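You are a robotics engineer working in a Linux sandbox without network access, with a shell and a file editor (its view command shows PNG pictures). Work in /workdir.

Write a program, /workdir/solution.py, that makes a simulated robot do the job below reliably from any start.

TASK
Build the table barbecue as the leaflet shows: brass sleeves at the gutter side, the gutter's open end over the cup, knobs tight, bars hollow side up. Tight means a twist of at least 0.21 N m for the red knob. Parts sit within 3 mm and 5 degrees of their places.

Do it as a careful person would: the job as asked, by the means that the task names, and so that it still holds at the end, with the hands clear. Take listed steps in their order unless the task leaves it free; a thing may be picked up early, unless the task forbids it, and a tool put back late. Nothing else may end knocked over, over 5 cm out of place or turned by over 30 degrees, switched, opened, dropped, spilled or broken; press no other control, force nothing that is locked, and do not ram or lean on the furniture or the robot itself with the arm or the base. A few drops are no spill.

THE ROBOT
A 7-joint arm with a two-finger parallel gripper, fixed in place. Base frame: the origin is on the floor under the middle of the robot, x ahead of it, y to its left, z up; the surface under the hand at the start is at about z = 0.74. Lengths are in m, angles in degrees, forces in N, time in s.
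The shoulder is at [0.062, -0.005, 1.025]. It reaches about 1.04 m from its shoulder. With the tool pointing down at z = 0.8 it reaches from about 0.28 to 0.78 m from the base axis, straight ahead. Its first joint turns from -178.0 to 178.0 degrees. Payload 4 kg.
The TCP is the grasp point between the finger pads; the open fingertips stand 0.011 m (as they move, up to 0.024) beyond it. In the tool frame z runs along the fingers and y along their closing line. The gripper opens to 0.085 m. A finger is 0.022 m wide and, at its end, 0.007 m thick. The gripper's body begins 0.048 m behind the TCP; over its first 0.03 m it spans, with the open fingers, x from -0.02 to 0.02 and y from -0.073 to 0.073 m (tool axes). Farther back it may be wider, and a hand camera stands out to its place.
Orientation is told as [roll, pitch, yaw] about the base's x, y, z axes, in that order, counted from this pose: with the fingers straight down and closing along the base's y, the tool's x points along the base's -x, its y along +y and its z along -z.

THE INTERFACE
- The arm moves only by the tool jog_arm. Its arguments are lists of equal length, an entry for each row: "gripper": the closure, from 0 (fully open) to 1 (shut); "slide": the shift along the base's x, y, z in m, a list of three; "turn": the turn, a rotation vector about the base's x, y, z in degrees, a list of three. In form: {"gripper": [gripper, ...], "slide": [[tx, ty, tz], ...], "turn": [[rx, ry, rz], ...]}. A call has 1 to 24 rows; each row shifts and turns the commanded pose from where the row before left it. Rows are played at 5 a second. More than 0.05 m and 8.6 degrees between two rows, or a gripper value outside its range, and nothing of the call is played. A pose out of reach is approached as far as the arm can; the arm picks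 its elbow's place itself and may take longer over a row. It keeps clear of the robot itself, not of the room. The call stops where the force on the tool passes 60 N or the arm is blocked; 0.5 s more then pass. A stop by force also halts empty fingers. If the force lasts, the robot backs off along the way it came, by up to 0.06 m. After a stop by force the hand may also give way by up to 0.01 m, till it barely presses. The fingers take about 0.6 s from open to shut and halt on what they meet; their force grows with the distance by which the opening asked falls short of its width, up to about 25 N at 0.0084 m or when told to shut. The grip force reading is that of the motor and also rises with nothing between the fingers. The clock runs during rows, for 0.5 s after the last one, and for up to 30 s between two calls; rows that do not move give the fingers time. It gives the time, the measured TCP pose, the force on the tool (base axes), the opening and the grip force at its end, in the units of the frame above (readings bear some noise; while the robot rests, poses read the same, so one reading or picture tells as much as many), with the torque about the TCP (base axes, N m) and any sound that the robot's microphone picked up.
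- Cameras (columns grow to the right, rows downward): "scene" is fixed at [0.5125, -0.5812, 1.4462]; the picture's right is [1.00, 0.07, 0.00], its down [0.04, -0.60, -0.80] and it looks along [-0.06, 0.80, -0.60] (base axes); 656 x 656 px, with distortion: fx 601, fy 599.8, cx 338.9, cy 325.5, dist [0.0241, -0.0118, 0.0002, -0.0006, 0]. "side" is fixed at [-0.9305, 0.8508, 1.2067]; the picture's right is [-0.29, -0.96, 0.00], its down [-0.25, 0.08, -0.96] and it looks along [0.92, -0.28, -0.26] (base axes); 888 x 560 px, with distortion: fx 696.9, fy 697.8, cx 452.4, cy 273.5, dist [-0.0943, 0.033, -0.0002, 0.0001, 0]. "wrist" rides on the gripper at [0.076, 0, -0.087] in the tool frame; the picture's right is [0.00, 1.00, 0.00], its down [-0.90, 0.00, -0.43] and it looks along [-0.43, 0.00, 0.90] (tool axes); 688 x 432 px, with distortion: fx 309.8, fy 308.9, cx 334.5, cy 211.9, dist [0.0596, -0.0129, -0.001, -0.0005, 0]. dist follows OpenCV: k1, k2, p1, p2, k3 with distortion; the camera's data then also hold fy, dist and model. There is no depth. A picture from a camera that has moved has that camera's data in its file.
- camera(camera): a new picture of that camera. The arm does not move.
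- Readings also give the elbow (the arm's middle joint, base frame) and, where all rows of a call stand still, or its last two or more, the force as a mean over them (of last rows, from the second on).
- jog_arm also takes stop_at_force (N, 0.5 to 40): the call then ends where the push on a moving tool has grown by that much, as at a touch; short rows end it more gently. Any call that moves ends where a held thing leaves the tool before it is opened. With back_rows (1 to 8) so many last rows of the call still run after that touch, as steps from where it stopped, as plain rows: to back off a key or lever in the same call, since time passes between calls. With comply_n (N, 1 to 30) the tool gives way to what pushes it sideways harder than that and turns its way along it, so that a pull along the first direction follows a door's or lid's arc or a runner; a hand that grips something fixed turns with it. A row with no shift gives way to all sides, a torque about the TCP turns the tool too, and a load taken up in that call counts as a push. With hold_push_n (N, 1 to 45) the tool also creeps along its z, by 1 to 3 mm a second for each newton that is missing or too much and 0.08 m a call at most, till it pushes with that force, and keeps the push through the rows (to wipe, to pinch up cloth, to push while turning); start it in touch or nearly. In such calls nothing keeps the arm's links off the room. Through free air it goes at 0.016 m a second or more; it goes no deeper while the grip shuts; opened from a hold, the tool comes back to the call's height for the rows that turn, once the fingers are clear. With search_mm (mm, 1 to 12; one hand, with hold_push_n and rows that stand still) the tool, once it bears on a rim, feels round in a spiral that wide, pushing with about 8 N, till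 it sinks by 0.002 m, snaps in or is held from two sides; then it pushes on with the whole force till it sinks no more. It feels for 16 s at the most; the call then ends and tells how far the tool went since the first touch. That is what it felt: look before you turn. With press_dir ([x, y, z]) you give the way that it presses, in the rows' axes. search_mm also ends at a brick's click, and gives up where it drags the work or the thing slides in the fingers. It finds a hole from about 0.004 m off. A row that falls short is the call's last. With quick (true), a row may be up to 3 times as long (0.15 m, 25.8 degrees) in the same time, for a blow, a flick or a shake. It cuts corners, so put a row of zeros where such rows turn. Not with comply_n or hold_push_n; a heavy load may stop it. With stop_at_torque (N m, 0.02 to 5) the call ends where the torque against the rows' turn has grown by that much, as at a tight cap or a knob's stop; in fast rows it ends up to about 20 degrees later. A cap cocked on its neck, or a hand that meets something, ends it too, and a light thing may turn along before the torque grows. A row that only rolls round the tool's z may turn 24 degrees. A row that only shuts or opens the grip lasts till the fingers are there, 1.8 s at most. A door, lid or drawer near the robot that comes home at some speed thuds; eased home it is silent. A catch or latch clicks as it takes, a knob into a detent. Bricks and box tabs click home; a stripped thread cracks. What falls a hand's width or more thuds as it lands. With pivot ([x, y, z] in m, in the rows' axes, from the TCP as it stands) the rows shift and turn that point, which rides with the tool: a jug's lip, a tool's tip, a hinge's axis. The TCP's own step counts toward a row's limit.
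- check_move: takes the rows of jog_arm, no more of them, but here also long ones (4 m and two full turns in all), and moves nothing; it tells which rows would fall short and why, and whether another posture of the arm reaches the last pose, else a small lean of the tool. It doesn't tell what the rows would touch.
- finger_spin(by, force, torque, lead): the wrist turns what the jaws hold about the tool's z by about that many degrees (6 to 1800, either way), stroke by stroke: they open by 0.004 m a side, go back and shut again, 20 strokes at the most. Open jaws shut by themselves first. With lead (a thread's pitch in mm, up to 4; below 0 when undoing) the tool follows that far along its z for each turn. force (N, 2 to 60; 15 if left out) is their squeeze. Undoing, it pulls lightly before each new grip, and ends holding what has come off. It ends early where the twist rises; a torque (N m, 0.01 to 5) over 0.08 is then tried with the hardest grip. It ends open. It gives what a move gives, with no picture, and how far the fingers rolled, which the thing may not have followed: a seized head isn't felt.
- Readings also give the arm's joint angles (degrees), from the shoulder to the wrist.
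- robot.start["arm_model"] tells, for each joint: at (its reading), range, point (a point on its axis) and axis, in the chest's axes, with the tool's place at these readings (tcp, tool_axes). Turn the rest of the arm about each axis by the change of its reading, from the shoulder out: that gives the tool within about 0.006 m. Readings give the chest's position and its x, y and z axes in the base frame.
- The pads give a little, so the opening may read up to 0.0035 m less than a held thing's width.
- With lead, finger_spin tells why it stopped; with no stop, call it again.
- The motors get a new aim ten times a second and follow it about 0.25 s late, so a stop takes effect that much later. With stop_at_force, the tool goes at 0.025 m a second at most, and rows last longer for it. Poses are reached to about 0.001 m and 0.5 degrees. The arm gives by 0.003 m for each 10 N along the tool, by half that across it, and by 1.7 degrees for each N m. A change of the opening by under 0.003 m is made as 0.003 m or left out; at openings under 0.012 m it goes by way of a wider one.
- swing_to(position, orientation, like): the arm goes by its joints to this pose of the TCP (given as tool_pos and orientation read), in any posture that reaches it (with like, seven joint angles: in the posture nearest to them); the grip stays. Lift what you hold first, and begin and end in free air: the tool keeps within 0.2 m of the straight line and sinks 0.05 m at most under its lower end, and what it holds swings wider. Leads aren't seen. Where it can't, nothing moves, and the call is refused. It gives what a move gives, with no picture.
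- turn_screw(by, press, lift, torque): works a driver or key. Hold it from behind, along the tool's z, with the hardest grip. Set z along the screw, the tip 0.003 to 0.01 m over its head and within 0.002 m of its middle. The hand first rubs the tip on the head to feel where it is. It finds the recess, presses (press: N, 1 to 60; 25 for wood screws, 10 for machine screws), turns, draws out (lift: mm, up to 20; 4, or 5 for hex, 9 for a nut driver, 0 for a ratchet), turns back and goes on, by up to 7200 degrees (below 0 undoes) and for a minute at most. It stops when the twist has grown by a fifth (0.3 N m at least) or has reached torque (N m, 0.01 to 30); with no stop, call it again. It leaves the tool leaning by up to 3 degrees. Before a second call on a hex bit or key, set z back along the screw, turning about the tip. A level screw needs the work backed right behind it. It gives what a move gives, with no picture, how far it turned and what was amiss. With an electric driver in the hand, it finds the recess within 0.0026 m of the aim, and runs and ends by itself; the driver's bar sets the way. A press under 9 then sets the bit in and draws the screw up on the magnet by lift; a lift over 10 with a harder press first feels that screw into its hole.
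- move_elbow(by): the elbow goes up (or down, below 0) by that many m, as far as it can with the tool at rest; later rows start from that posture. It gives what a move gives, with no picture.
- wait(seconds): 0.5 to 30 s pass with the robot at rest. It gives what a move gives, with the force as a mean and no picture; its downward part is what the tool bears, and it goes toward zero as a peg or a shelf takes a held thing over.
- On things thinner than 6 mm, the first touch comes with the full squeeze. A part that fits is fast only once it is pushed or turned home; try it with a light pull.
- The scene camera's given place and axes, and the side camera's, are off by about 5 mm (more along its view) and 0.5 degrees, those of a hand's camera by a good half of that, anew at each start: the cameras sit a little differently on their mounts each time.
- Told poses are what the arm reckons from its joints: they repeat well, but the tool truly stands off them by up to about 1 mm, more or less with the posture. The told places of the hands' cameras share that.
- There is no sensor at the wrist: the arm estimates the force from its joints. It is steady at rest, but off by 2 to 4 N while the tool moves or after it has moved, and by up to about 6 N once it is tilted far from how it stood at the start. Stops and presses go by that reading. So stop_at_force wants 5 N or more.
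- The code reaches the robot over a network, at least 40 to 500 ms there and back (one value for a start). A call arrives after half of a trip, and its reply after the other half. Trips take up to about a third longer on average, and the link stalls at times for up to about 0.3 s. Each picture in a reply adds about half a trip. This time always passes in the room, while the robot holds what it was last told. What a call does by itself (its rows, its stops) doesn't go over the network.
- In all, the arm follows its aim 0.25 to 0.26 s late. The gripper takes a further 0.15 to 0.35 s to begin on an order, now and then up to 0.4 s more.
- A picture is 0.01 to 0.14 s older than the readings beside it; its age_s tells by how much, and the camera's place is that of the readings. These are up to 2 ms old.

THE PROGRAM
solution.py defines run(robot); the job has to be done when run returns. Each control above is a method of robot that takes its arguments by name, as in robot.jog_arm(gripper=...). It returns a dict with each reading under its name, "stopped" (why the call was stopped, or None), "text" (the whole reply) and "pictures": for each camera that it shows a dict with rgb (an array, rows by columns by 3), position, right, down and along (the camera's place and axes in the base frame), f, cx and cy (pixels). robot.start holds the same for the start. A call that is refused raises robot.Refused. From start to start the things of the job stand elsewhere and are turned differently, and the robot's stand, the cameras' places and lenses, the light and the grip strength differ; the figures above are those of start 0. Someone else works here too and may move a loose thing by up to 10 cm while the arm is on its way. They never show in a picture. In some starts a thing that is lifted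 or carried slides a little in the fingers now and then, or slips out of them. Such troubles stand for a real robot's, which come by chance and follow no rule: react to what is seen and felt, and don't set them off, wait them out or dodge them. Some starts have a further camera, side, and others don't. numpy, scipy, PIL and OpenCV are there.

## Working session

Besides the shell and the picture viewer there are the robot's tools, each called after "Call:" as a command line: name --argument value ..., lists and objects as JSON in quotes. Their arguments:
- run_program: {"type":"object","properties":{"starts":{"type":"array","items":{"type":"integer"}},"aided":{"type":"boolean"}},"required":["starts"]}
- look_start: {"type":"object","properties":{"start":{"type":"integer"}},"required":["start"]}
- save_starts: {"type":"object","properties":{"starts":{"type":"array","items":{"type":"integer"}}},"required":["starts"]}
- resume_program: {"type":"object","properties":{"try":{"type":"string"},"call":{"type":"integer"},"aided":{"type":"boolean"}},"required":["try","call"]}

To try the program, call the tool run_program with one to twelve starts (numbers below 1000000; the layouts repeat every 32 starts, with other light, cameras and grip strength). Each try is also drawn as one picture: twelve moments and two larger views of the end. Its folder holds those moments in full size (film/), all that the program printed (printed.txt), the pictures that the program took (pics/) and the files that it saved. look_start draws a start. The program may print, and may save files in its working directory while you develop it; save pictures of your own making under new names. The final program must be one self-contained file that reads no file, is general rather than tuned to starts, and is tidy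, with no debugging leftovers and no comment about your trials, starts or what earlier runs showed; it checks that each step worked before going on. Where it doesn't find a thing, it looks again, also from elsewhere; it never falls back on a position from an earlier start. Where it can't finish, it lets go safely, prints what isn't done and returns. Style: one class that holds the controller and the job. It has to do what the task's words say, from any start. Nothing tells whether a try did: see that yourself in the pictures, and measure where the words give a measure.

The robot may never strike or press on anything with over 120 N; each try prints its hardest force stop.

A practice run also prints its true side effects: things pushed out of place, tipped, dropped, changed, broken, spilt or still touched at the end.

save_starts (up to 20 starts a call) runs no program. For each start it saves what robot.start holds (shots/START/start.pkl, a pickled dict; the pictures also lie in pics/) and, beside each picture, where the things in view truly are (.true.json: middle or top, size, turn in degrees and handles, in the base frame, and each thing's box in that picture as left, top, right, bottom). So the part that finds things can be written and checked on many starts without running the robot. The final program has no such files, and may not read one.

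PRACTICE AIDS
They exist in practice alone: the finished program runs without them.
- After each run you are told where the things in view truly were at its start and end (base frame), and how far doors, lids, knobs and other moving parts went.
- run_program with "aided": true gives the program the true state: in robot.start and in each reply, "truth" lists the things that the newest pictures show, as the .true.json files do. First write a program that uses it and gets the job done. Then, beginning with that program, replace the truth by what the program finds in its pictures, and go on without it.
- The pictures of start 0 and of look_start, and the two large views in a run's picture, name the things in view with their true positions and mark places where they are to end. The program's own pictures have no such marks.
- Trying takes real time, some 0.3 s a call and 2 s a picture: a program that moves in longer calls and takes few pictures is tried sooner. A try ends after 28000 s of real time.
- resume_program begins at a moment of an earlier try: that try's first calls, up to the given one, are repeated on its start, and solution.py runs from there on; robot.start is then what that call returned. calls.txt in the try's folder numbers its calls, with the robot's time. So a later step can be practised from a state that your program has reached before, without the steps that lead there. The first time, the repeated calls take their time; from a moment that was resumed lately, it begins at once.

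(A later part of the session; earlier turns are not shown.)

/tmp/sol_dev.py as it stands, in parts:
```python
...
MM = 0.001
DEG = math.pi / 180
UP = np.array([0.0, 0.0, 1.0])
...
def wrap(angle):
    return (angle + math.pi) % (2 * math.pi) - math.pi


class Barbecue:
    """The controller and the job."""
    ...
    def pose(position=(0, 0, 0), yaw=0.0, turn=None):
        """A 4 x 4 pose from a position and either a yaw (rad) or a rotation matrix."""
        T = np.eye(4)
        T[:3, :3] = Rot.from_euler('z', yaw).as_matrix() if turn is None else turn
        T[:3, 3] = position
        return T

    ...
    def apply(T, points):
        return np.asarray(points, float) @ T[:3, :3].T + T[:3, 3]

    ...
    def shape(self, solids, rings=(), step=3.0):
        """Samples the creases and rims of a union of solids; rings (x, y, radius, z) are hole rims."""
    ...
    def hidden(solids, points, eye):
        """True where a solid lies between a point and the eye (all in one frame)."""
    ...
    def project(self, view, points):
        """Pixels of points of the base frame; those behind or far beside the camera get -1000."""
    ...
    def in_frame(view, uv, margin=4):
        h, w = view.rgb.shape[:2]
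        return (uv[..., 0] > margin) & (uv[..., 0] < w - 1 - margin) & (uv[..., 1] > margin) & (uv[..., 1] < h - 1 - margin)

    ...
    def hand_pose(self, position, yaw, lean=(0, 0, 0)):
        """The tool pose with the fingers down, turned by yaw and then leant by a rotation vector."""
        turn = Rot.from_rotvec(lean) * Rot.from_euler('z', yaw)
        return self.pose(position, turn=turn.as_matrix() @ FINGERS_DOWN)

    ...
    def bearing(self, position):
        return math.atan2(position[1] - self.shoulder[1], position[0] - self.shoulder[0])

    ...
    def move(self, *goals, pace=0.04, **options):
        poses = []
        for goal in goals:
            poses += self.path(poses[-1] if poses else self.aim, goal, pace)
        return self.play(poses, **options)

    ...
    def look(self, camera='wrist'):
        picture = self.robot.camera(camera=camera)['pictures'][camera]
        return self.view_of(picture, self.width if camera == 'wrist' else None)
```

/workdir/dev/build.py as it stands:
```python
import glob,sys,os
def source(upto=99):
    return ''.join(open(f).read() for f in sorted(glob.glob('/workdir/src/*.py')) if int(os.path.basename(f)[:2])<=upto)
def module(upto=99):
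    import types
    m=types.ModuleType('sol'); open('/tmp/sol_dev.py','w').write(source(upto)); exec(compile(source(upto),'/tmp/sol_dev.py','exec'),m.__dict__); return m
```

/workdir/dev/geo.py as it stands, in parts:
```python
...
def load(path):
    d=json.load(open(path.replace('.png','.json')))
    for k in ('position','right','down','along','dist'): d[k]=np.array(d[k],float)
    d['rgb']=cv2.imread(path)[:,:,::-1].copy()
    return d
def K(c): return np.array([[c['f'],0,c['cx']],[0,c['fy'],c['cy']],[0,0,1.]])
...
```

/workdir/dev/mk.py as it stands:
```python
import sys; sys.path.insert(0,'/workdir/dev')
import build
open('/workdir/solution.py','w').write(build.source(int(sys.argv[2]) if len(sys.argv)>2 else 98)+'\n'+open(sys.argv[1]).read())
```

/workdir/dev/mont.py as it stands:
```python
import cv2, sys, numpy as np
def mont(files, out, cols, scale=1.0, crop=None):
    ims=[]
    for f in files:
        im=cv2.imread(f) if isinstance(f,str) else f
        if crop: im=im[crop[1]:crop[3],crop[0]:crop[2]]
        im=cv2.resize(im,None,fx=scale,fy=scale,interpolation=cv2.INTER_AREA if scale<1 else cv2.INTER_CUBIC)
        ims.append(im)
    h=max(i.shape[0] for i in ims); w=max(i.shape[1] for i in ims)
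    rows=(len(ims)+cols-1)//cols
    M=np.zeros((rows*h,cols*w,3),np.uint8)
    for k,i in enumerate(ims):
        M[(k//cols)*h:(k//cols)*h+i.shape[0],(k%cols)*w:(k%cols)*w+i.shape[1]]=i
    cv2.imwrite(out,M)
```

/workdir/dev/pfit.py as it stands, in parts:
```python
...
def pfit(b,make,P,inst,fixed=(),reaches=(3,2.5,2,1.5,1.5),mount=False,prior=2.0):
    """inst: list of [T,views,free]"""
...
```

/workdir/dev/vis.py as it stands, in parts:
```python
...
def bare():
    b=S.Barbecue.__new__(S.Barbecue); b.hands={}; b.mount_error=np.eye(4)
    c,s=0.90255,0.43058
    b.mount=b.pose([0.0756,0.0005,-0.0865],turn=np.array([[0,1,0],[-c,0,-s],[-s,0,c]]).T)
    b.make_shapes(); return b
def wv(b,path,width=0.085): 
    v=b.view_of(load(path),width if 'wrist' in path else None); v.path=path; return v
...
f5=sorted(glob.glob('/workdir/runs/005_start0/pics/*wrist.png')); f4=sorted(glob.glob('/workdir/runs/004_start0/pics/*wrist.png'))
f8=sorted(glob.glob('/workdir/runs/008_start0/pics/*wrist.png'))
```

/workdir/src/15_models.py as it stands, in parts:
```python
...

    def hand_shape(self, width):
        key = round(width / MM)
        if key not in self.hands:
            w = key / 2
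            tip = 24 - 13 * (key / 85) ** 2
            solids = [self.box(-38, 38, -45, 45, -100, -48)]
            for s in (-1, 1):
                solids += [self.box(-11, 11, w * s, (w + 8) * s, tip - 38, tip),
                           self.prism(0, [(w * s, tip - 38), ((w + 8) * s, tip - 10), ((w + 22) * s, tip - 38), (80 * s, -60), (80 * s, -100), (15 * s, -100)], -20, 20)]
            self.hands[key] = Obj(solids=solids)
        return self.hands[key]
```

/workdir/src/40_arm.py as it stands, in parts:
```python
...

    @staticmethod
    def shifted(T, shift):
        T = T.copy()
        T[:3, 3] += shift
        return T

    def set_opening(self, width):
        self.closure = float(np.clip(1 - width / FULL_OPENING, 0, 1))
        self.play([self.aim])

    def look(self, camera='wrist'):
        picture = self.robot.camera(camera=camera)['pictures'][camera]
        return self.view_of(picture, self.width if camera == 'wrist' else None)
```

View /workdir/v/a.png

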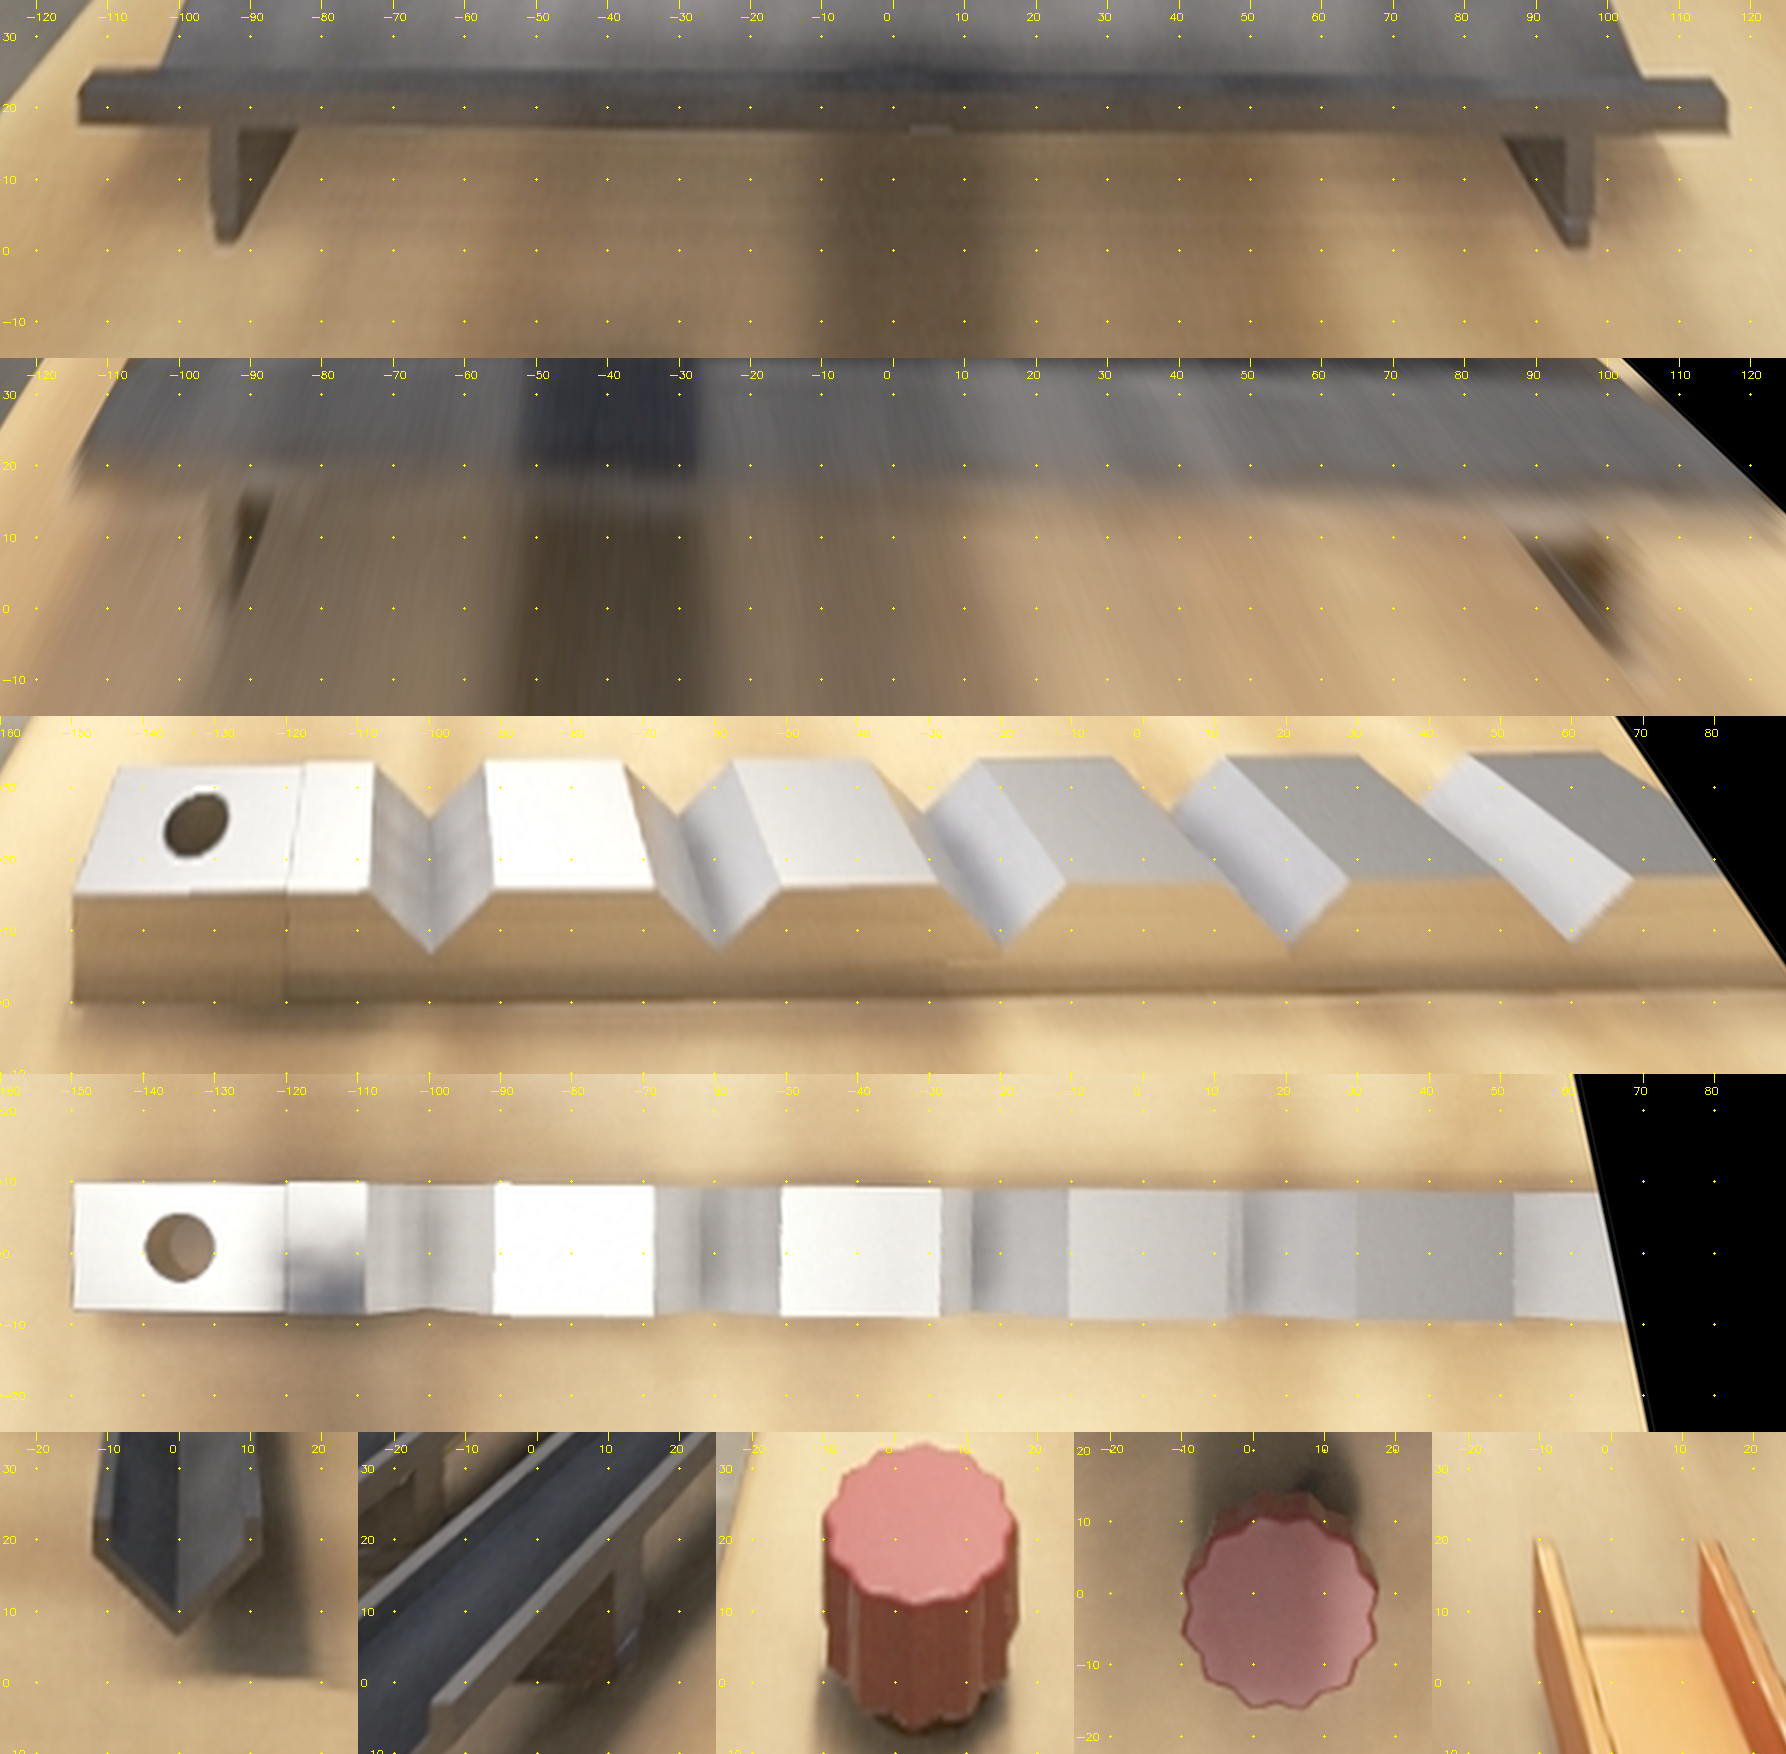

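```bash
cd /workdir; python3 - <<'E'
import re
s=open('src/15_models.py').read()
i=s.index('    def hand_shape')
s=s[:i]+'''    @staticmethod
    def tip_length(width):
        """How far the fingertips stand beyond the TCP at an opening."""
        return math.sqrt(0.057 ** 2 - (width / 2 - 0.0057) ** 2) - 0.0329

    def hand_shape(self, width):
        """What the hand hides from its camera, in the tool frame."""
        key = round(width / MM)
        if key not in self.hands:
            w, tip = key / 2, self.tip_length(key * MM) / MM
            solids = [self.box(-31, 31, -40, 40, -100, -67), self.box(-19, 19, -40, 40, -100, -48)]
            for s in (-1, 1):
                pad = [(w, tip), (w + 8, tip), (w + 16, tip - 36), (w, tip - 39)]
                link = [(w + 4, tip - 38), (w + 21, tip - 35), (w + 44, tip - 60), (w + 44, -100), (8, -100), (8, -70)]
                solids += [self.prism(0, np.array(pad) * (s, 1), -11.5, 11.5),
                           self.prism(0, np.array(link) * (s, 1), -20, 20)]
            self.hands[key] = Obj(solids=solids)
        return self.hands[key]

'''
open('src/15_models.py','w').write(s)
E
cat > dev/t5.py <<'E'
from vis import *
b=bare(); T,b.mount_error=pickle.load(open('v/cal1.pkl','rb'))
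ims=[]
for i,w in ((6,0.085),(7,0.055),(8,0.035),(10,0.021)):
    v=wv(b,f8[i],w)
    U,V=np.meshgrid(np.arange(0,688,2.),np.arange(0,432,2.))
    n=cv2.undistortPoints(np.stack([U,V],-1).reshape(-1,1,2),K(load(v.path)),v.dist).reshape(-1,2)
    eye=b.eye(v); P=b.apply(np.linalg.inv(v.tool)@eye,np.c_[n,np.ones(len(n))]*0.3)
    m=b.hidden(b.hand_shape(w).solids,P,(np.linalg.inv(v.tool)@eye)[:3,3]).reshape(U.shape).astype(np.uint8)
    im=(255*(cv2.imread(v.path)/255.)**0.6).astype(np.uint8)
    cs,_=cv2.findContours(cv2.resize(m,(688,432),interpolation=0),cv2.RETR_LIST,cv2.CHAIN_APPROX_NONE); cv2.drawContours(im,cs,-1,(0,255,0),1)
    ims.append(cv2.rotate(im,cv2.ROTATE_180)[:260])
mont(ims,'v/a.png',2,1.2)
E
python3 dev/t5.py
cat > dev/t6.py <<'E'
from pfit import *
b=bare(); T,b.mount_error=pickle.load(open('v/cal1.pkl','rb'))
box,rod,prism=b.box,b.rod,b.prism
allv=[wv(b,f) for f in f4[1:]+f5[14:]+f8[1:7]]
def inst(L,free=[.003,.003,0,0,0,.02]):
    out=[]
    for x,y,a in L:
        T=b.pose([x,y,0.74],a*DEG); vs=[v for v in allv if b.in_frame(v,b.project(v,T[None,:3,3]),-60)[0] and np.linalg.norm(b.eye(v)[:3,3]-T[:3,3])<0.33]
        out.append([T,vs,free])
    return out
def brick(p): return b.shape([box(-p.L,p.L,-p.W,p.W,p.z0,p.H)])
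pfit(b,brick,dict(L=100,W=27.5,H=22,z0=0),inst([(.531,.184,42),(.628,.124,54)]))
def sleeve(p): return b.shape([rod(0,0,p.R,p.z0,p.H)],[(0,0,p.r,p.H)],2)
F=[.003,.003,0,0,0,0]
pfit(b,sleeve,dict(R=10.5,r=4.7,H=32,z0=0),inst([(.288,.25,0),(.447,.29,0)],F))
pfit(b,sleeve,dict(R=10.5,r=4.7,H=22,z0=0),inst([(.267,.338,0),(.165,.404,0)],F))
pfit(b,sleeve,dict(R=17.5,r=15.5,H=34,z0=0),inst([(.767,.257,0)],F))
def knob(p): return b.shape([rod(0,0,p.R,p.z0,p.H)],(),2)
pfit(b,knob,dict(R=13,H=18,z0=1),inst([(.3362,.2811,0),(.3962,.190,0),(.2375,.378,0)],F),reaches=(6,5,4,3,3,2))
def rail(p):
    xs=[-p.L]+[x for c in range(-100,101,40) for x in (c,)]+[p.L]
    B=[]
    for a,c in zip(xs,xs[1:]):
        o=[(a,0),(c,0)]+([(c,p.H)] if c==p.L else [(c,p.zn),(c-p.n,p.H)])+([(a,p.H)] if a==-p.L else [(a+p.n,p.H),(a,p.zn)])
        B.append(prism(1,o,-p.W,p.W))
    return b.shape(B,[(s*p.hx,0,p.r,p.H) for s in (-1,1)])
pfit(b,rail,dict(L=150,W=9,H=16,zn=7,n=9,hx=135,r=4.8),inst([(.716,.076,42),(.773,.02,55)]))
def bar(p):
    B=[]
    for s in (-1,1):
        B+=[prism(0,[(0,p.z0),(p.W*s,p.z1),(p.W*s,p.z1+.01),(p.w*s,p.z3),(0,p.z2)],-p.L,p.L),prism(0,[(p.W*s,p.z1),(p.W*s,p.H),(p.w*s,p.H),(p.w*s,p.z3)],-p.L,p.L)]
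        for t in (-1,1): B+=[prism(0,[(0,0),(p.fw*s,0),(p.fw*s,p.z1-.1),(0,p.z0)],p.f0*t,p.f1*t)]
    return b.shape(B)
pfit(b,bar,dict(L=115,W=12,w=9.5,H=22,z0=6.5,z1=18,z2=10,z3=19.5,f0=92.5,f1=96.5,fw=11.9),inst([(.216,.524,45),(.198,.569,44),(.103,.719,37)]))
def gut(p):
    B=[prism(1,[(-p.L,0),(p.L,0),(p.L,p.f1),(-p.L,p.f0)],-p.w,p.w),box(-p.L,-p.e,-p.w,p.w,0,p.H)]+[box(-p.L,p.L,p.w*s,p.W*s,0,p.H) for s in (-1,1)]
    return b.shape(B)
pfit(b,gut,dict(L=125,W=13,w=10.5,H=20,f0=7,f1=7,e=122.5),inst([(.304,.382,-45)]),reaches=(4,4,3,3,2,1.5))
E
python3 dev/t6.py
```

```text
L=100.02(0.07) W=27.26(0.04) H=21.85(0.07) z0=0.92(0.10)
inlier 0.8522550544323484 found 0.9114103472714387 med 0.17737761176337402
[0.5318 0.1834 0.74  ] 42.37
[0.6279 0.1238 0.74  ] 54.14
R=10.43(0.02) r=4.41(0.05) H=32.47(0.06) z0=0.48(0.13)
inlier 0.890272373540856 found 0.9727479182437547 med 0.20929257765723905
[0.2882 0.2506 0.74  ] -0.0
[0.4472 0.2906 0.74  ] -0.0
R=10.45(0.03) r=4.42(0.06) H=22.57(0.09) z0=0.53(0.16)
inlier 0.8968446601941747 found 0.9482163406214039 med 0.2214273394410671
[0.2678 0.3385 0.74  ] 0.0
[0.1653 0.4043 0.74  ] 0.0
R=17.47(0.07) r=15.78(0.08) H=34.85(0.32) z0=2.10(0.47)
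inlier 0.9391534391534392 found 0.9130434782608695 med 0.15908503184741157
[0.767  0.2575 0.74  ] -0.0
R=13.10(0.03) H=21.94(0.09) z0=-0.38(0.22)
inlier 0.5248287671232876 found 0.9110764430577223 med 0.6452489127254992
[0.3358 0.2814 0.74  ] -0.0
[0.3965 0.1881 0.74  ] 0.0
[0.238  0.3779 0.74  ] 0.0
L=149.93(0.09) W=9.04(0.02) H=16.41(0.04) zn=7.48(0.06) n=8.92(0.03) hx=134.96(0.09) r=4.65(0.07)
inlier 0.935901205527786 found 0.9264505584309453 med 0.22510067877842135
[0.7162 0.0761 0.74  ] 41.59
[0.7736 0.0205 0.74  ] 55.3
L=114.90(0.06) W=11.97(0.02) w=9.49(0.02) H=22.53(0.02) z0=5.57(0.04) z1=17.50(0.03) z2=9.34(0.08) z3=18.40(0.03) f0=92.88(0.10) f1=96.59(0.10) fw=11.75(0.09)
inlier 0.9063327714904889 found 0.9107456140350877 med 0.25951389613334397
[0.2171 0.5244 0.74  ] 44.79
[0.1985 0.5691 0.74  ] 43.7
[0.1043 0.7187 0.74  ] 36.57
L=124.72(0.07) W=12.82(0.02) w=9.96(0.02) H=20.29(0.04) f0=9.03(0.19) f1=8.93(0.15) e=122.56(0.14)
inlier 0.7628733264675592 found 0.9429473173100267 med 0.3714276466708557
[0.3046 0.3826 0.74  ] -44.49
```

View /workdir/v/a.png

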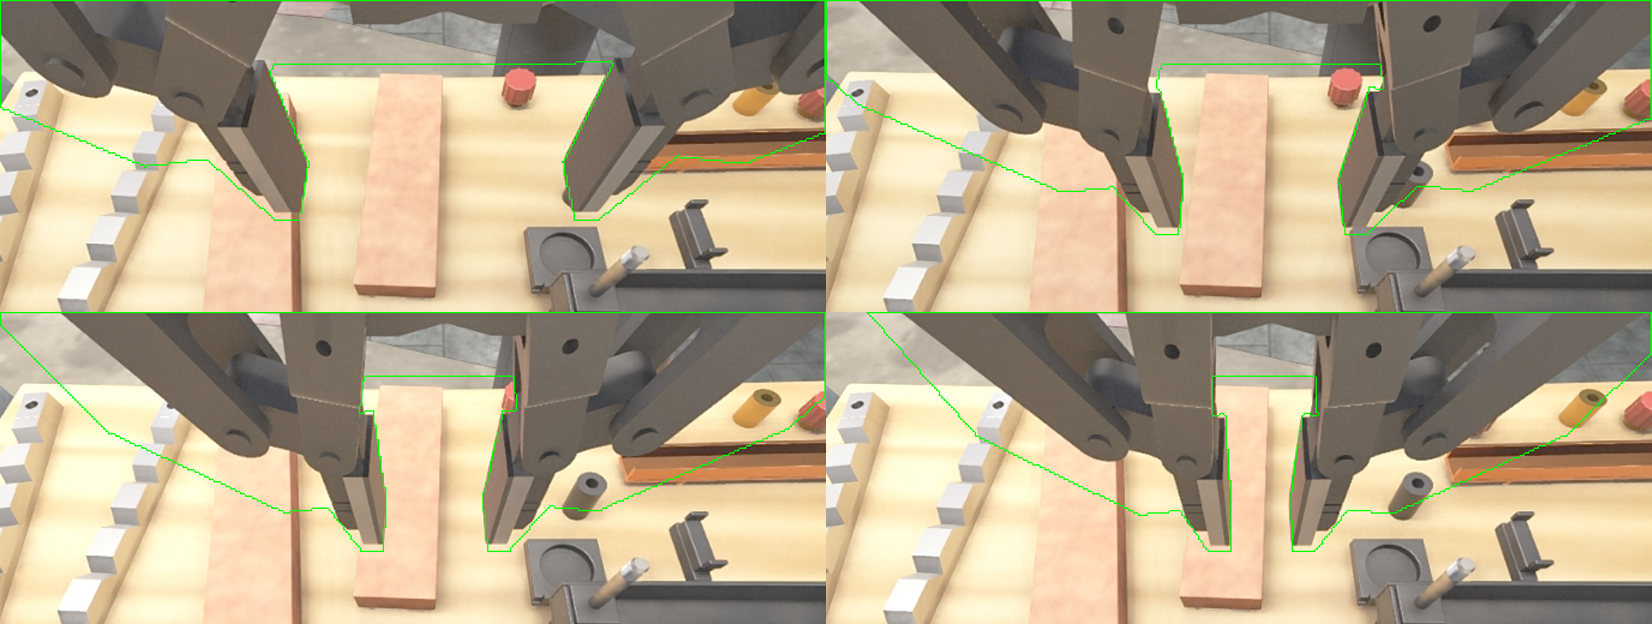

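```bash
cd /workdir; cat > src/15_models.py <<'E'
    def make_shapes(self):
        """The parts and the base in mm: x runs along a thing, z up from its foot."""
        box, rod, prism = self.box, self.rod, self.prism
        base = [box(-149.8, 149.8, -94.8, 94.8, 20, 25), box(107.4, 156.6, -142.5, -97, 9, 15.5),
                box(107.4, 156.6, -145, -95, 5, 9)]
        rail, bar, gutter = [], [], [box(-125, 125, -10, 10, 0, 8.5), box(-125, -122.5, -10, 10, 0, 20)]
        for s in (-1, 1):
            base += [box(-149.8, 149.8, 92 * s, 94.8 * s, 25, 47.8), box(147 * s, 149.8 * s, -94.8, 94.8, 25, 47.8),
                     box(-101.5, 101.5, 7.4 * s, 11.2 * s, 25, 29.5), box(-101.5, 101.5, 69.5 * s, 73.3 * s, 25, 29.5),
                     box(65.2 * s, 74.8 * s, -134.8, -94.8, 40.5, 48), box(65.2 * s, 74.8 * s, -132, -100, 48, 55),
                     box(65.2 * s, 74.8 * s, -132, -130, 55, 60.5), box(65.2 * s, 74.8 * s, -102, -100, 55, 60.5)]
            bar += [prism(0, [(0, 5.3), (12 * s, 17.2), (9.5 * s, 18.1), (0, 9)], -115, 115),
                    prism(0, [(12 * s, 17.2), (12 * s, 22), (9.5 * s, 22), (9.5 * s, 18.1)], -115, 115)]
            gutter += [box(-125, 125, 10 * s, 12.9 * s, 0, 20)]
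            rail += [prism(1, [(100 * s, 0), (150 * s, 0), (150 * s, 16), (109 * s, 16), (100 * s, 7)], -9, 9)]
            for t in (-1, 1):
                base += [box(123 * s, 147 * s, 68 * t, 92 * t, 25, 50), rod(135 * s, 80 * t, 3.8, 50, 103 + 5 * t),
                         box(101.5 * s, 105.3 * s, 7.4 * t, 73.3 * t, 25, 29.5)]
                bar += [prism(0, [(0, 0), (11.8 * s, 0), (11.8 * s, 17), (0, 5.3)], 92.8 * t, 96.6 * t)]
        rail += [prism(1, [(x, 0), (x + 40, 0), (x + 40, 7), (x + 31, 16), (x + 9, 16), (x, 7)], -9, 9)
                 for x in range(-100, 100, 40)]
        self.shapes = {
            'base': self.shape(base, [(131.6, -120, 18.8, 15.5)], 4.0),
            'brick': self.shape([box(-100, 100, -27.3, 27.3, 0.5, 21.6)]),
            'cup': self.shape([rod(0, 0, 17.5, 1, 34)], [(0, 0, 15.8, 34)], 2.0),
            'gutter': self.shape(gutter),
            'brass sleeve': self.shape([rod(0, 0, 10.45, 0, 22)], [(0, 0, 4.4, 22)], 1.5),
            'black sleeve': self.shape([rod(0, 0, 10.45, 0, 32)], [(0, 0, 4.4, 32)], 1.5),
            'rail': self.shape(rail, [(x, 0, 4.65, 16) for x in (-135, 135)]),
            'knob': self.shape([rod(0, 0, 13.1, 0, 21.5)], step=1.5),
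            'bar': self.shape(bar)}

    @staticmethod
    def tip_length(width):
        """How far the fingertips stand beyond the TCP at an opening."""
        return math.sqrt(0.057 ** 2 - (width / 2 - 0.0057) ** 2) - 0.0329

    def hand_shape(self, width):
        """What the hand hides from its camera, in the tool frame."""
        key = round(width / MM)
        if key not in self.hands:
            w, tip = key / 2, self.tip_length(key * MM) / MM
            links = [(11, [(w, tip), (w + 7.5, tip), (w + 16, tip - 36), (w, tip - 39)]),
                     (14, [(w + 3, tip - 38), (w + 19, tip - 32), (w + 44, tip - 58), (w + 3, tip - 62)]),
                     (20, [(w + 3, tip - 50), (w + 18, tip - 50), (22, -100), (7, -100)]),
                     (10, [(w + 28, tip - 48), (w + 42, tip - 50), (80, -100), (30, -100)])]
            solids = [self.prism(0, np.array(outline) * (s, 1), -half, half) for half, outline in links for s in (-1, 1)]
            self.hands[key] = Obj(solids=solids + [self.box(-20, 20, -40, 40, -100, -53)])
        return self.hands[key]

E
cat > dev/x2.py <<'E'
def run(robot):
    b=Barbecue(robot)
    th=robot.start['truth']; th=th['things'] if isinstance(th,dict) else th
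    g=[t for t in th if t['name']=='fat gutter'][0]
    yaw=wrap(2*(g['yaw']+45)*DEG)/2-45*DEG
    yaw=-45*DEG if abs(yaw+45*DEG)<0.3 else -90*DEG
    c=np.array(g['centre'])+0.21*np.array([-math.sin(yaw),math.cos(yaw),0])
    a0=b.bearing(c); print(a0/DEG)
    def polar(a,r,z,lean,turn=0):
        u=np.array([math.cos(a),math.sin(a),0]); p=b.shoulder+r*u; p[2]=z
        return b.hand_pose(p,a-math.pi+turn*DEG,lean*DEG*np.cross(u,UP))
    for da,r,z,lean in ((-42,0.45,1.0,10),(-42,0.64,1.02,25),(0,0.55,1.0,20),(42,0.64,1.02,25),(42,0.45,1.0,10),(0,0.42,1.0,10)):
        print(b.move(polar(a0+da*DEG,r,z,lean)),b.state['joint angles']); b.look()
    r0=np.linalg.norm((c-b.shoulder)[:2])
    for da,r,z,lean,turn in ((0,r0-0.1,0.95,0,130),(0,r0-0.04,0.93,10,60),(0,r0-0.04,0.93,25,0),(0,r0-0.04,0.93,10,-60),(0,r0-0.1,0.95,0,-130)):
        print(b.move(polar(a0+da*DEG,r,z,lean,turn)),b.state['joint angles']); b.look()
    b.look('scene')
E
python3 dev/mk.py dev/x2.py
```

```text
(no output)
```

Call:
run_program --starts '[9,13,27,2]' --aided true

```text
start 9: the program ran to its end; ended at 40 s after 24 calls; force stops 0; side effects: none; picture: runs/009_start9/film.png
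truly, at the start (base frame, m): firebrick middle [0.407, -0.341, 0.751], turned -4.0 degrees; firebrick middle [0.419, -0.461, 0.751], turned 4.0 degrees; fat cup middle [0.651, -0.426, 0.757], turned 104.0 degrees; fat gutter middle [0.398, -0.126, 0.75], turned -95.0 degrees; notched rail middle [0.457, -0.634, 0.748], turned -158.0 degrees; short brass sleeve middle [0.297, 0.047, 0.751], turned 25.0 degrees; short brass sleeve middle [0.335, -0.023, 0.751], turned -80.0 degrees; notched rail middle [0.501, -0.531, 0.748], turned 4.0 degrees; long black sleeve middle [0.294, -0.093, 0.756], turned -100.0 degrees; long black sleeve middle [0.324, -0.274, 0.756], turned 160.0 degrees; grill bar middle [0.458, 0.12, 0.751], turned -88.0 degrees; grill bar middle [0.438, 0.165, 0.751], turned -91.0 degrees; grill bar middle [0.455, 0.219, 0.751], turned -89.0 degrees; grill bar middle [0.427, 0.263, 0.751], turned -90.0 degrees; grill bar middle [0.465, 0.33, 0.751], turned -89.0 degrees; grill bar middle [0.524, 0.394, 0.751], turned 101.0 degrees
truly, at the end (base frame, m): firebrick middle [0.407, -0.341, 0.751], turned -4.0 degrees; firebrick middle [0.419, -0.461, 0.751], turned 4.0 degrees; fat cup middle [0.651, -0.426, 0.757], turned 104.0 degrees; fat gutter middle [0.398, -0.126, 0.75], turned -95.0 degrees; notched rail middle [0.457, -0.634, 0.748], turned -158.0 degrees; short brass sleeve middle [0.297, 0.047, 0.751], turned 25.0 degrees; short brass sleeve middle [0.335, -0.023, 0.751], turned -80.0 degrees; notched rail middle [0.501, -0.531, 0.748], turned 4.0 degrees; long black sleeve middle [0.294, -0.093, 0.756], turned -100.0 degrees; long black sleeve middle [0.324, -0.274, 0.756], turned 160.0 degrees; grill bar middle [0.458, 0.12, 0.751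], turned -88.0 degrees; grill bar middle [0.438, 0.165, 0.751], turned -91.0 degrees; grill bar middle [0.455, 0.219, 0.751], turned -89.0 degrees; grill bar middle [0.427, 0.263, 0.751], turned -90.0 degrees; grill bar middle [0.465, 0.33, 0.751], turned -89.0 degrees; grill bar middle [0.524, 0.394, 0.751], turned 101.0 degrees
-12.951076071669377
None [-74.5, 16.9, -25.4, 98.5, 9.7, 56.4, -9.2]
None [-68.0, 32.0, -22.3, 76.0, 17.3, 50.2, -12.0]
None [-36.5, 25.7, -34.8, 91.2, 22.4, 48.7, -18.3]
None [6.1, 35.7, -41.3, 76.2, 33.2, 53.3, -22.9]
None [-6.5, 21.7, -48.7, 97.9, 21.1, 58.8, -19.2]
None [-43.4, 14.7, -37.4, 102.9, 11.7, 56.0, -11.1]
None [-49.5, 40.4, -63.2, 90.7, 37.5, 72.2, 97.4]
None [-39.6, 35.1, -42.7, 91.9, 30.8, 54.0, 34.7]
None [-29.7, 23.4, -22.5, 109.2, 23.2, 25.4, -20.9]
None [-19.7, 29.0, -10.3, 92.2, 7.1, 49.6, -65.9]
None [-8.6, 25.7, 6.4, 92.0, -3.1, 62.3, -127.1]

start 13: the program ran to its end; ended at 34 s after 23 calls; force stops 0; side effects: none; picture: runs/009_start13/film.png
truly, at the start (base frame, m): firebrick middle [0.612, 0.131, 0.751], turned 44.0 degrees; firebrick middle [0.667, 0.057, 0.751], turned 50.0 degrees; fat cup middle [0.878, 0.391, 0.757], turned 39.0 degrees; fat gutter middle [0.405, 0.329, 0.75], turned -48.0 degrees; notched rail middle [0.776, 0.076, 0.748], turned 44.0 degrees; short brass sleeve middle [0.274, 0.363, 0.751], turned 138.0 degrees; short brass sleeve middle [0.379, 0.259, 0.751], turned 91.0 degrees; notched rail middle [0.842, 0.0, 0.748], turned 35.0 degrees; long black sleeve middle [0.534, 0.142, 0.756], turned -82.0 degrees; long black sleeve middle [0.483, 0.093, 0.756], turned -165.0 degrees; grill bar middle [0.299, 0.462, 0.751], turned -44.0 degrees; grill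 bar middle [0.305, 0.536, 0.751], turned -49.0 degrees; grill bar middle [0.238, 0.548, 0.751], turned -47.0 degrees; grill bar middle [0.193, 0.568, 0.751], turned -46.0 degrees; grill bar middle [0.159, 0.648, 0.751], turned -39.0 degrees; grill bar middle [0.112, 0.753, 0.751], turned -49.0 degrees
truly, at the end (base frame, m): firebrick middle [0.612, 0.131, 0.751], turned 44.0 degrees; firebrick middle [0.667, 0.057, 0.751], turned 50.0 degrees; fat cup middle [0.878, 0.391, 0.757], turned 39.0 degrees; fat gutter middle [0.405, 0.329, 0.75], turned -48.0 degrees; notched rail middle [0.776, 0.076, 0.748], turned 44.0 degrees; short brass sleeve middle [0.274, 0.363, 0.751], turned 138.0 degrees; short brass sleeve middle [0.379, 0.259, 0.751], turned 91.0 degrees; notched rail middle [0.842, 0.0, 0.748], turned 35.0 degrees; long black sleeve middle [0.534, 0.142, 0.756], turned -82.0 degrees; long black sleeve middle [0.483, 0.093, 0.756], turned -165.0 degrees; grill bar middle [0.299, 0.462, 0.751], turned -44.0 degrees; grill bar middle [0.305, 0.536, 0.751], turned -49.0 degrees; grill bar middle [0.238, 0.548, 0.751], turned -47.0 degrees; grill bar middle [0.193, 0.568, 0.751], turned -46.0 degrees; grill bar middle [0.159, 0.648, 0.751], turned -39.0 degrees; grill bar middle [0.112, 0.753, 0.751], turned -49.0 degrees
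44.0501576202128
None [-9.2, 15.6, -14.1, 98.4, 4.9, 56.6, -4.4]
None [-6.1, 30.6, -13.5, 76.3, 10.4, 49.2, -7.0]
None [26.6, 24.0, -25.2, 91.0, 15.6, 47.9, -12.6]
None [66.5, 33.8, -34.2, 76.2, 27.0, 51.7, -18.6]
None [56.2, 19.0, -39.4, 98.2, 15.7, 57.4, -14.3]
None [24.3, 12.6, -23.5, 103.3, 6.3, 55.2, -6.0]
None [24.0, 49.9, -47.4, 61.0, 34.4, 82.0, 109.8]
None [30.1, 47.7, -30.9, 62.3, 25.6, 65.9, 45.3]
None [33.9, 36.5, -16.4, 84.6, 17.4, 35.6, -13.4]
None [43.0, 44.0, -1.9, 63.4, 1.7, 62.5, -61.1]
None [50.8, 42.3, 14.7, 62.5, -10.0, 76.4, -123.6]

start 27: the program ran to its end; ended at 43 s after 24 calls; force stops 0; side effects: none; picture: runs/009_start27/film.png
truly, at the start (base frame, m): firebrick middle [0.612, 0.06, 0.751], turned 44.0 degrees; firebrick middle [0.666, 0.006, 0.751], turned 47.0 degrees; fat cup middle [0.806, 0.174, 0.757], turned 141.0 degrees; fat gutter middle [0.411, 0.204, 0.75], turned -47.0 degrees; notched rail middle [0.753, -0.015, 0.748], turned 45.0 degrees; short brass sleeve middle [0.344, 0.205, 0.751], turned -126.0 degrees; short brass sleeve middle [0.319, 0.165, 0.751], turned -137.0 degrees; notched rail middle [0.895, -0.098, 0.748], turned -87.0 degrees; long black sleeve middle [0.366, 0.12, 0.756], turned 99.0 degrees; long black sleeve middle [0.496, 0.05, 0.756], turned -50.0 degrees; grill bar middle [0.299, 0.391, 0.751], turned -44.0 degrees; grill bar middle [0.256, 0.421, 0.751], turned -46.0 degrees; grill bar middle [0.214, 0.447, 0.751], turned -41.0 degrees; grill bar middle [0.193, 0.497, 0.751], turned -46.0 degrees; grill bar middle [0.17, 0.541, 0.751], turned -43.0 degrees; grill bar middle [0.145, 0.677, 0.751], turned 156.0 degrees
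truly, at the end (base frame, m): firebrick middle [0.612, 0.06, 0.751], turned 44.0 degrees; firebrick middle [0.666, 0.006, 0.751], turned 47.0 degrees; fat cup middle [0.806, 0.174, 0.757], turned 141.0 degrees; fat gutter middle [0.411, 0.204, 0.75], turned -47.0 degrees; notched rail middle [0.753, -0.015, 0.748], turned 45.0 degrees; short brass sleeve middle [0.344, 0.205, 0.751], turned -126.0 degrees; short brass sleeve middle [0.319, 0.165, 0.751], turned -137.0 degrees; notched rail middle [0.895, -0.098, 0.748], turned -87.0 degrees; long black sleeve middle [0.366, 0.12, 0.756], turned 99.0 degrees; long black sleeve middle [0.496, 0.05, 0.756], turned -50.0 degrees; grill bar middle [0.299, 0.391, 0.751], turned -44.0 degrees; grill bar middle [0.256, 0.421, 0.751], turned -46.0 degrees; grill bar middle [0.214, 0.447, 0.751], turned -41.0 degrees; grill bar middle [0.193, 0.497, 0.751], turned -46.0 degrees; grill bar middle [0.17, 0.541, 0.751], turned -43.0 degrees; grill bar middle [0.145, 0.677, 0.751], turned 156.0 degrees
35.21066646261933
None [-39.2, 20.7, -43.6, 97.5, 18.4, 58.5, -16.5]
None [-28.2, 34.9, -37.7, 75.8, 29.7, 52.6, -20.2]
None [3.4, 29.5, -48.8, 91.0, 32.7, 51.7, -26.1]
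None [48.6, 39.5, -53.7, 76.0, 43.4, 57.3, -28.9]
None [34.3, 26.5, -62.0, 97.7, 29.7, 62.0, -27.0]
None [-7.7, 18.9, -55.2, 102.9, 20.6, 57.3, -19.3]
None [0.6, 53.1, -75.2, 79.5, 50.8, 84.9, 92.0]
None [4.7, 47.6, -59.4, 80.8, 46.9, 66.4, 27.0]
None [7.0, 33.7, -42.5, 99.5, 44.4, 35.5, -37.0]
None [16.9, 38.1, -31.4, 81.3, 23.8, 57.0, -77.5]
None [25.9, 32.8, -14.8, 81.1, 8.7, 67.2, -136.6]

start 2: the program ran to its end; ended at 41 s after 23 calls; force stops 0; side effects: none; picture: runs/009_start2/film.png
truly, at the start (base frame, m): firebrick middle [0.53, 0.213, 0.751], turned 46.0 degrees; firebrick middle [0.617, 0.166, 0.751], turned 46.0 degrees; fat cup middle [0.794, 0.338, 0.757], turned 167.0 degrees; fat gutter middle [0.354, 0.371, 0.75], turned -39.0 degrees; notched rail middle [0.739, 0.157, 0.748], turned 44.0 degrees; short brass sleeve middle [0.186, 0.479, 0.751], turned 5.0 degrees; short brass sleeve middle [0.247, 0.339, 0.751], turned -63.0 degrees; notched rail middle [0.791, 0.061, 0.748], turned 57.0 degrees; long black sleeve middle [0.351, 0.286, 0.756], turned -29.0 degrees; long black sleeve middle [0.463, 0.236, 0.756], turned -73.0 degrees; grill bar middle [0.307, 0.603, 0.751], turned -48.0 degrees; grill bar middle [0.203, 0.581, 0.751], turned -41.0 degrees; grill bar middle [0.158, 0.603, 0.751], turned -44.0 degrees; grill bar middle [0.122, 0.639, 0.751], turned -46.0 degrees; grill bar middle [0.111, 0.714, 0.751], turned -55.0 degrees; grill bar middle [0.016, 0.764, 0.751], turned 116.0 degrees
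truly, at the end (base frame, m): firebrick middle [0.53, 0.213, 0.751], turned 46.0 degrees; firebrick middle [0.617, 0.166, 0.751], turned 46.0 degrees; fat cup middle [0.794, 0.338, 0.757], turned 167.0 degrees; fat gutter middle [0.354, 0.371, 0.75], turned -39.0 degrees; notched rail middle [0.739, 0.157, 0.748], turned 44.0 degrees; short brass sleeve middle [0.186, 0.479, 0.751], turned 5.0 degrees; short brass sleeve middle [0.247, 0.339, 0.751], turned -63.0 degrees; notched rail middle [0.791, 0.061, 0.748], turned 57.0 degrees; long black sleeve middle [0.351, 0.286, 0.756], turned -29.0 degrees; long black sleeve middle [0.463, 0.236, 0.756], turned -73.0 degrees; grill bar middle [0.307, 0.603, 0.751], turned -48.0 degrees; grill bar middle [0.203, 0.581, 0.751], turned -41.0 degrees; grill bar middle [0.158, 0.603, 0.751], turned -44.0 degrees; grill bar middle [0.122, 0.639, 0.751], turned -46.0 degrees; grill bar middle [0.111, 0.714, 0.751], turned -55.0 degrees; grill bar middle [0.016, 0.764, 0.751], turned 116.0 degrees
49.57636023624312
None [43.0, 18.1, 47.5, 100.1, -17.7, 58.5, 17.5]
None [32.1, 33.5, 43.1, 78.2, -32.7, 53.8, 22.9]
None [72.0, 23.4, 32.7, 92.6, -19.3, 48.5, 16.3]
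None [97.2, 29.6, 9.6, 77.4, -7.1, 48.5, 5.3]
None [86.6, 15.3, -6.0, 98.5, 1.8, 56.4, -1.5]
None [57.1, 11.1, 9.5, 104.1, -2.7, 55.1, 2.8]
None [42.0, 42.8, -15.5, 62.7, 10.6, 75.8, 123.4]
None [50.1, 43.6, 1.3, 64.1, -0.9, 62.2, 60.6]
None [57.4, 35.3, 13.3, 85.7, -14.6, 35.3, 11.2]
None [63.8, 45.7, 30.7, 64.4, -24.8, 65.8, -45.1]
None [70.3, 46.6, 46.5, 64.3, -32.2, 81.4, -109.4]
```

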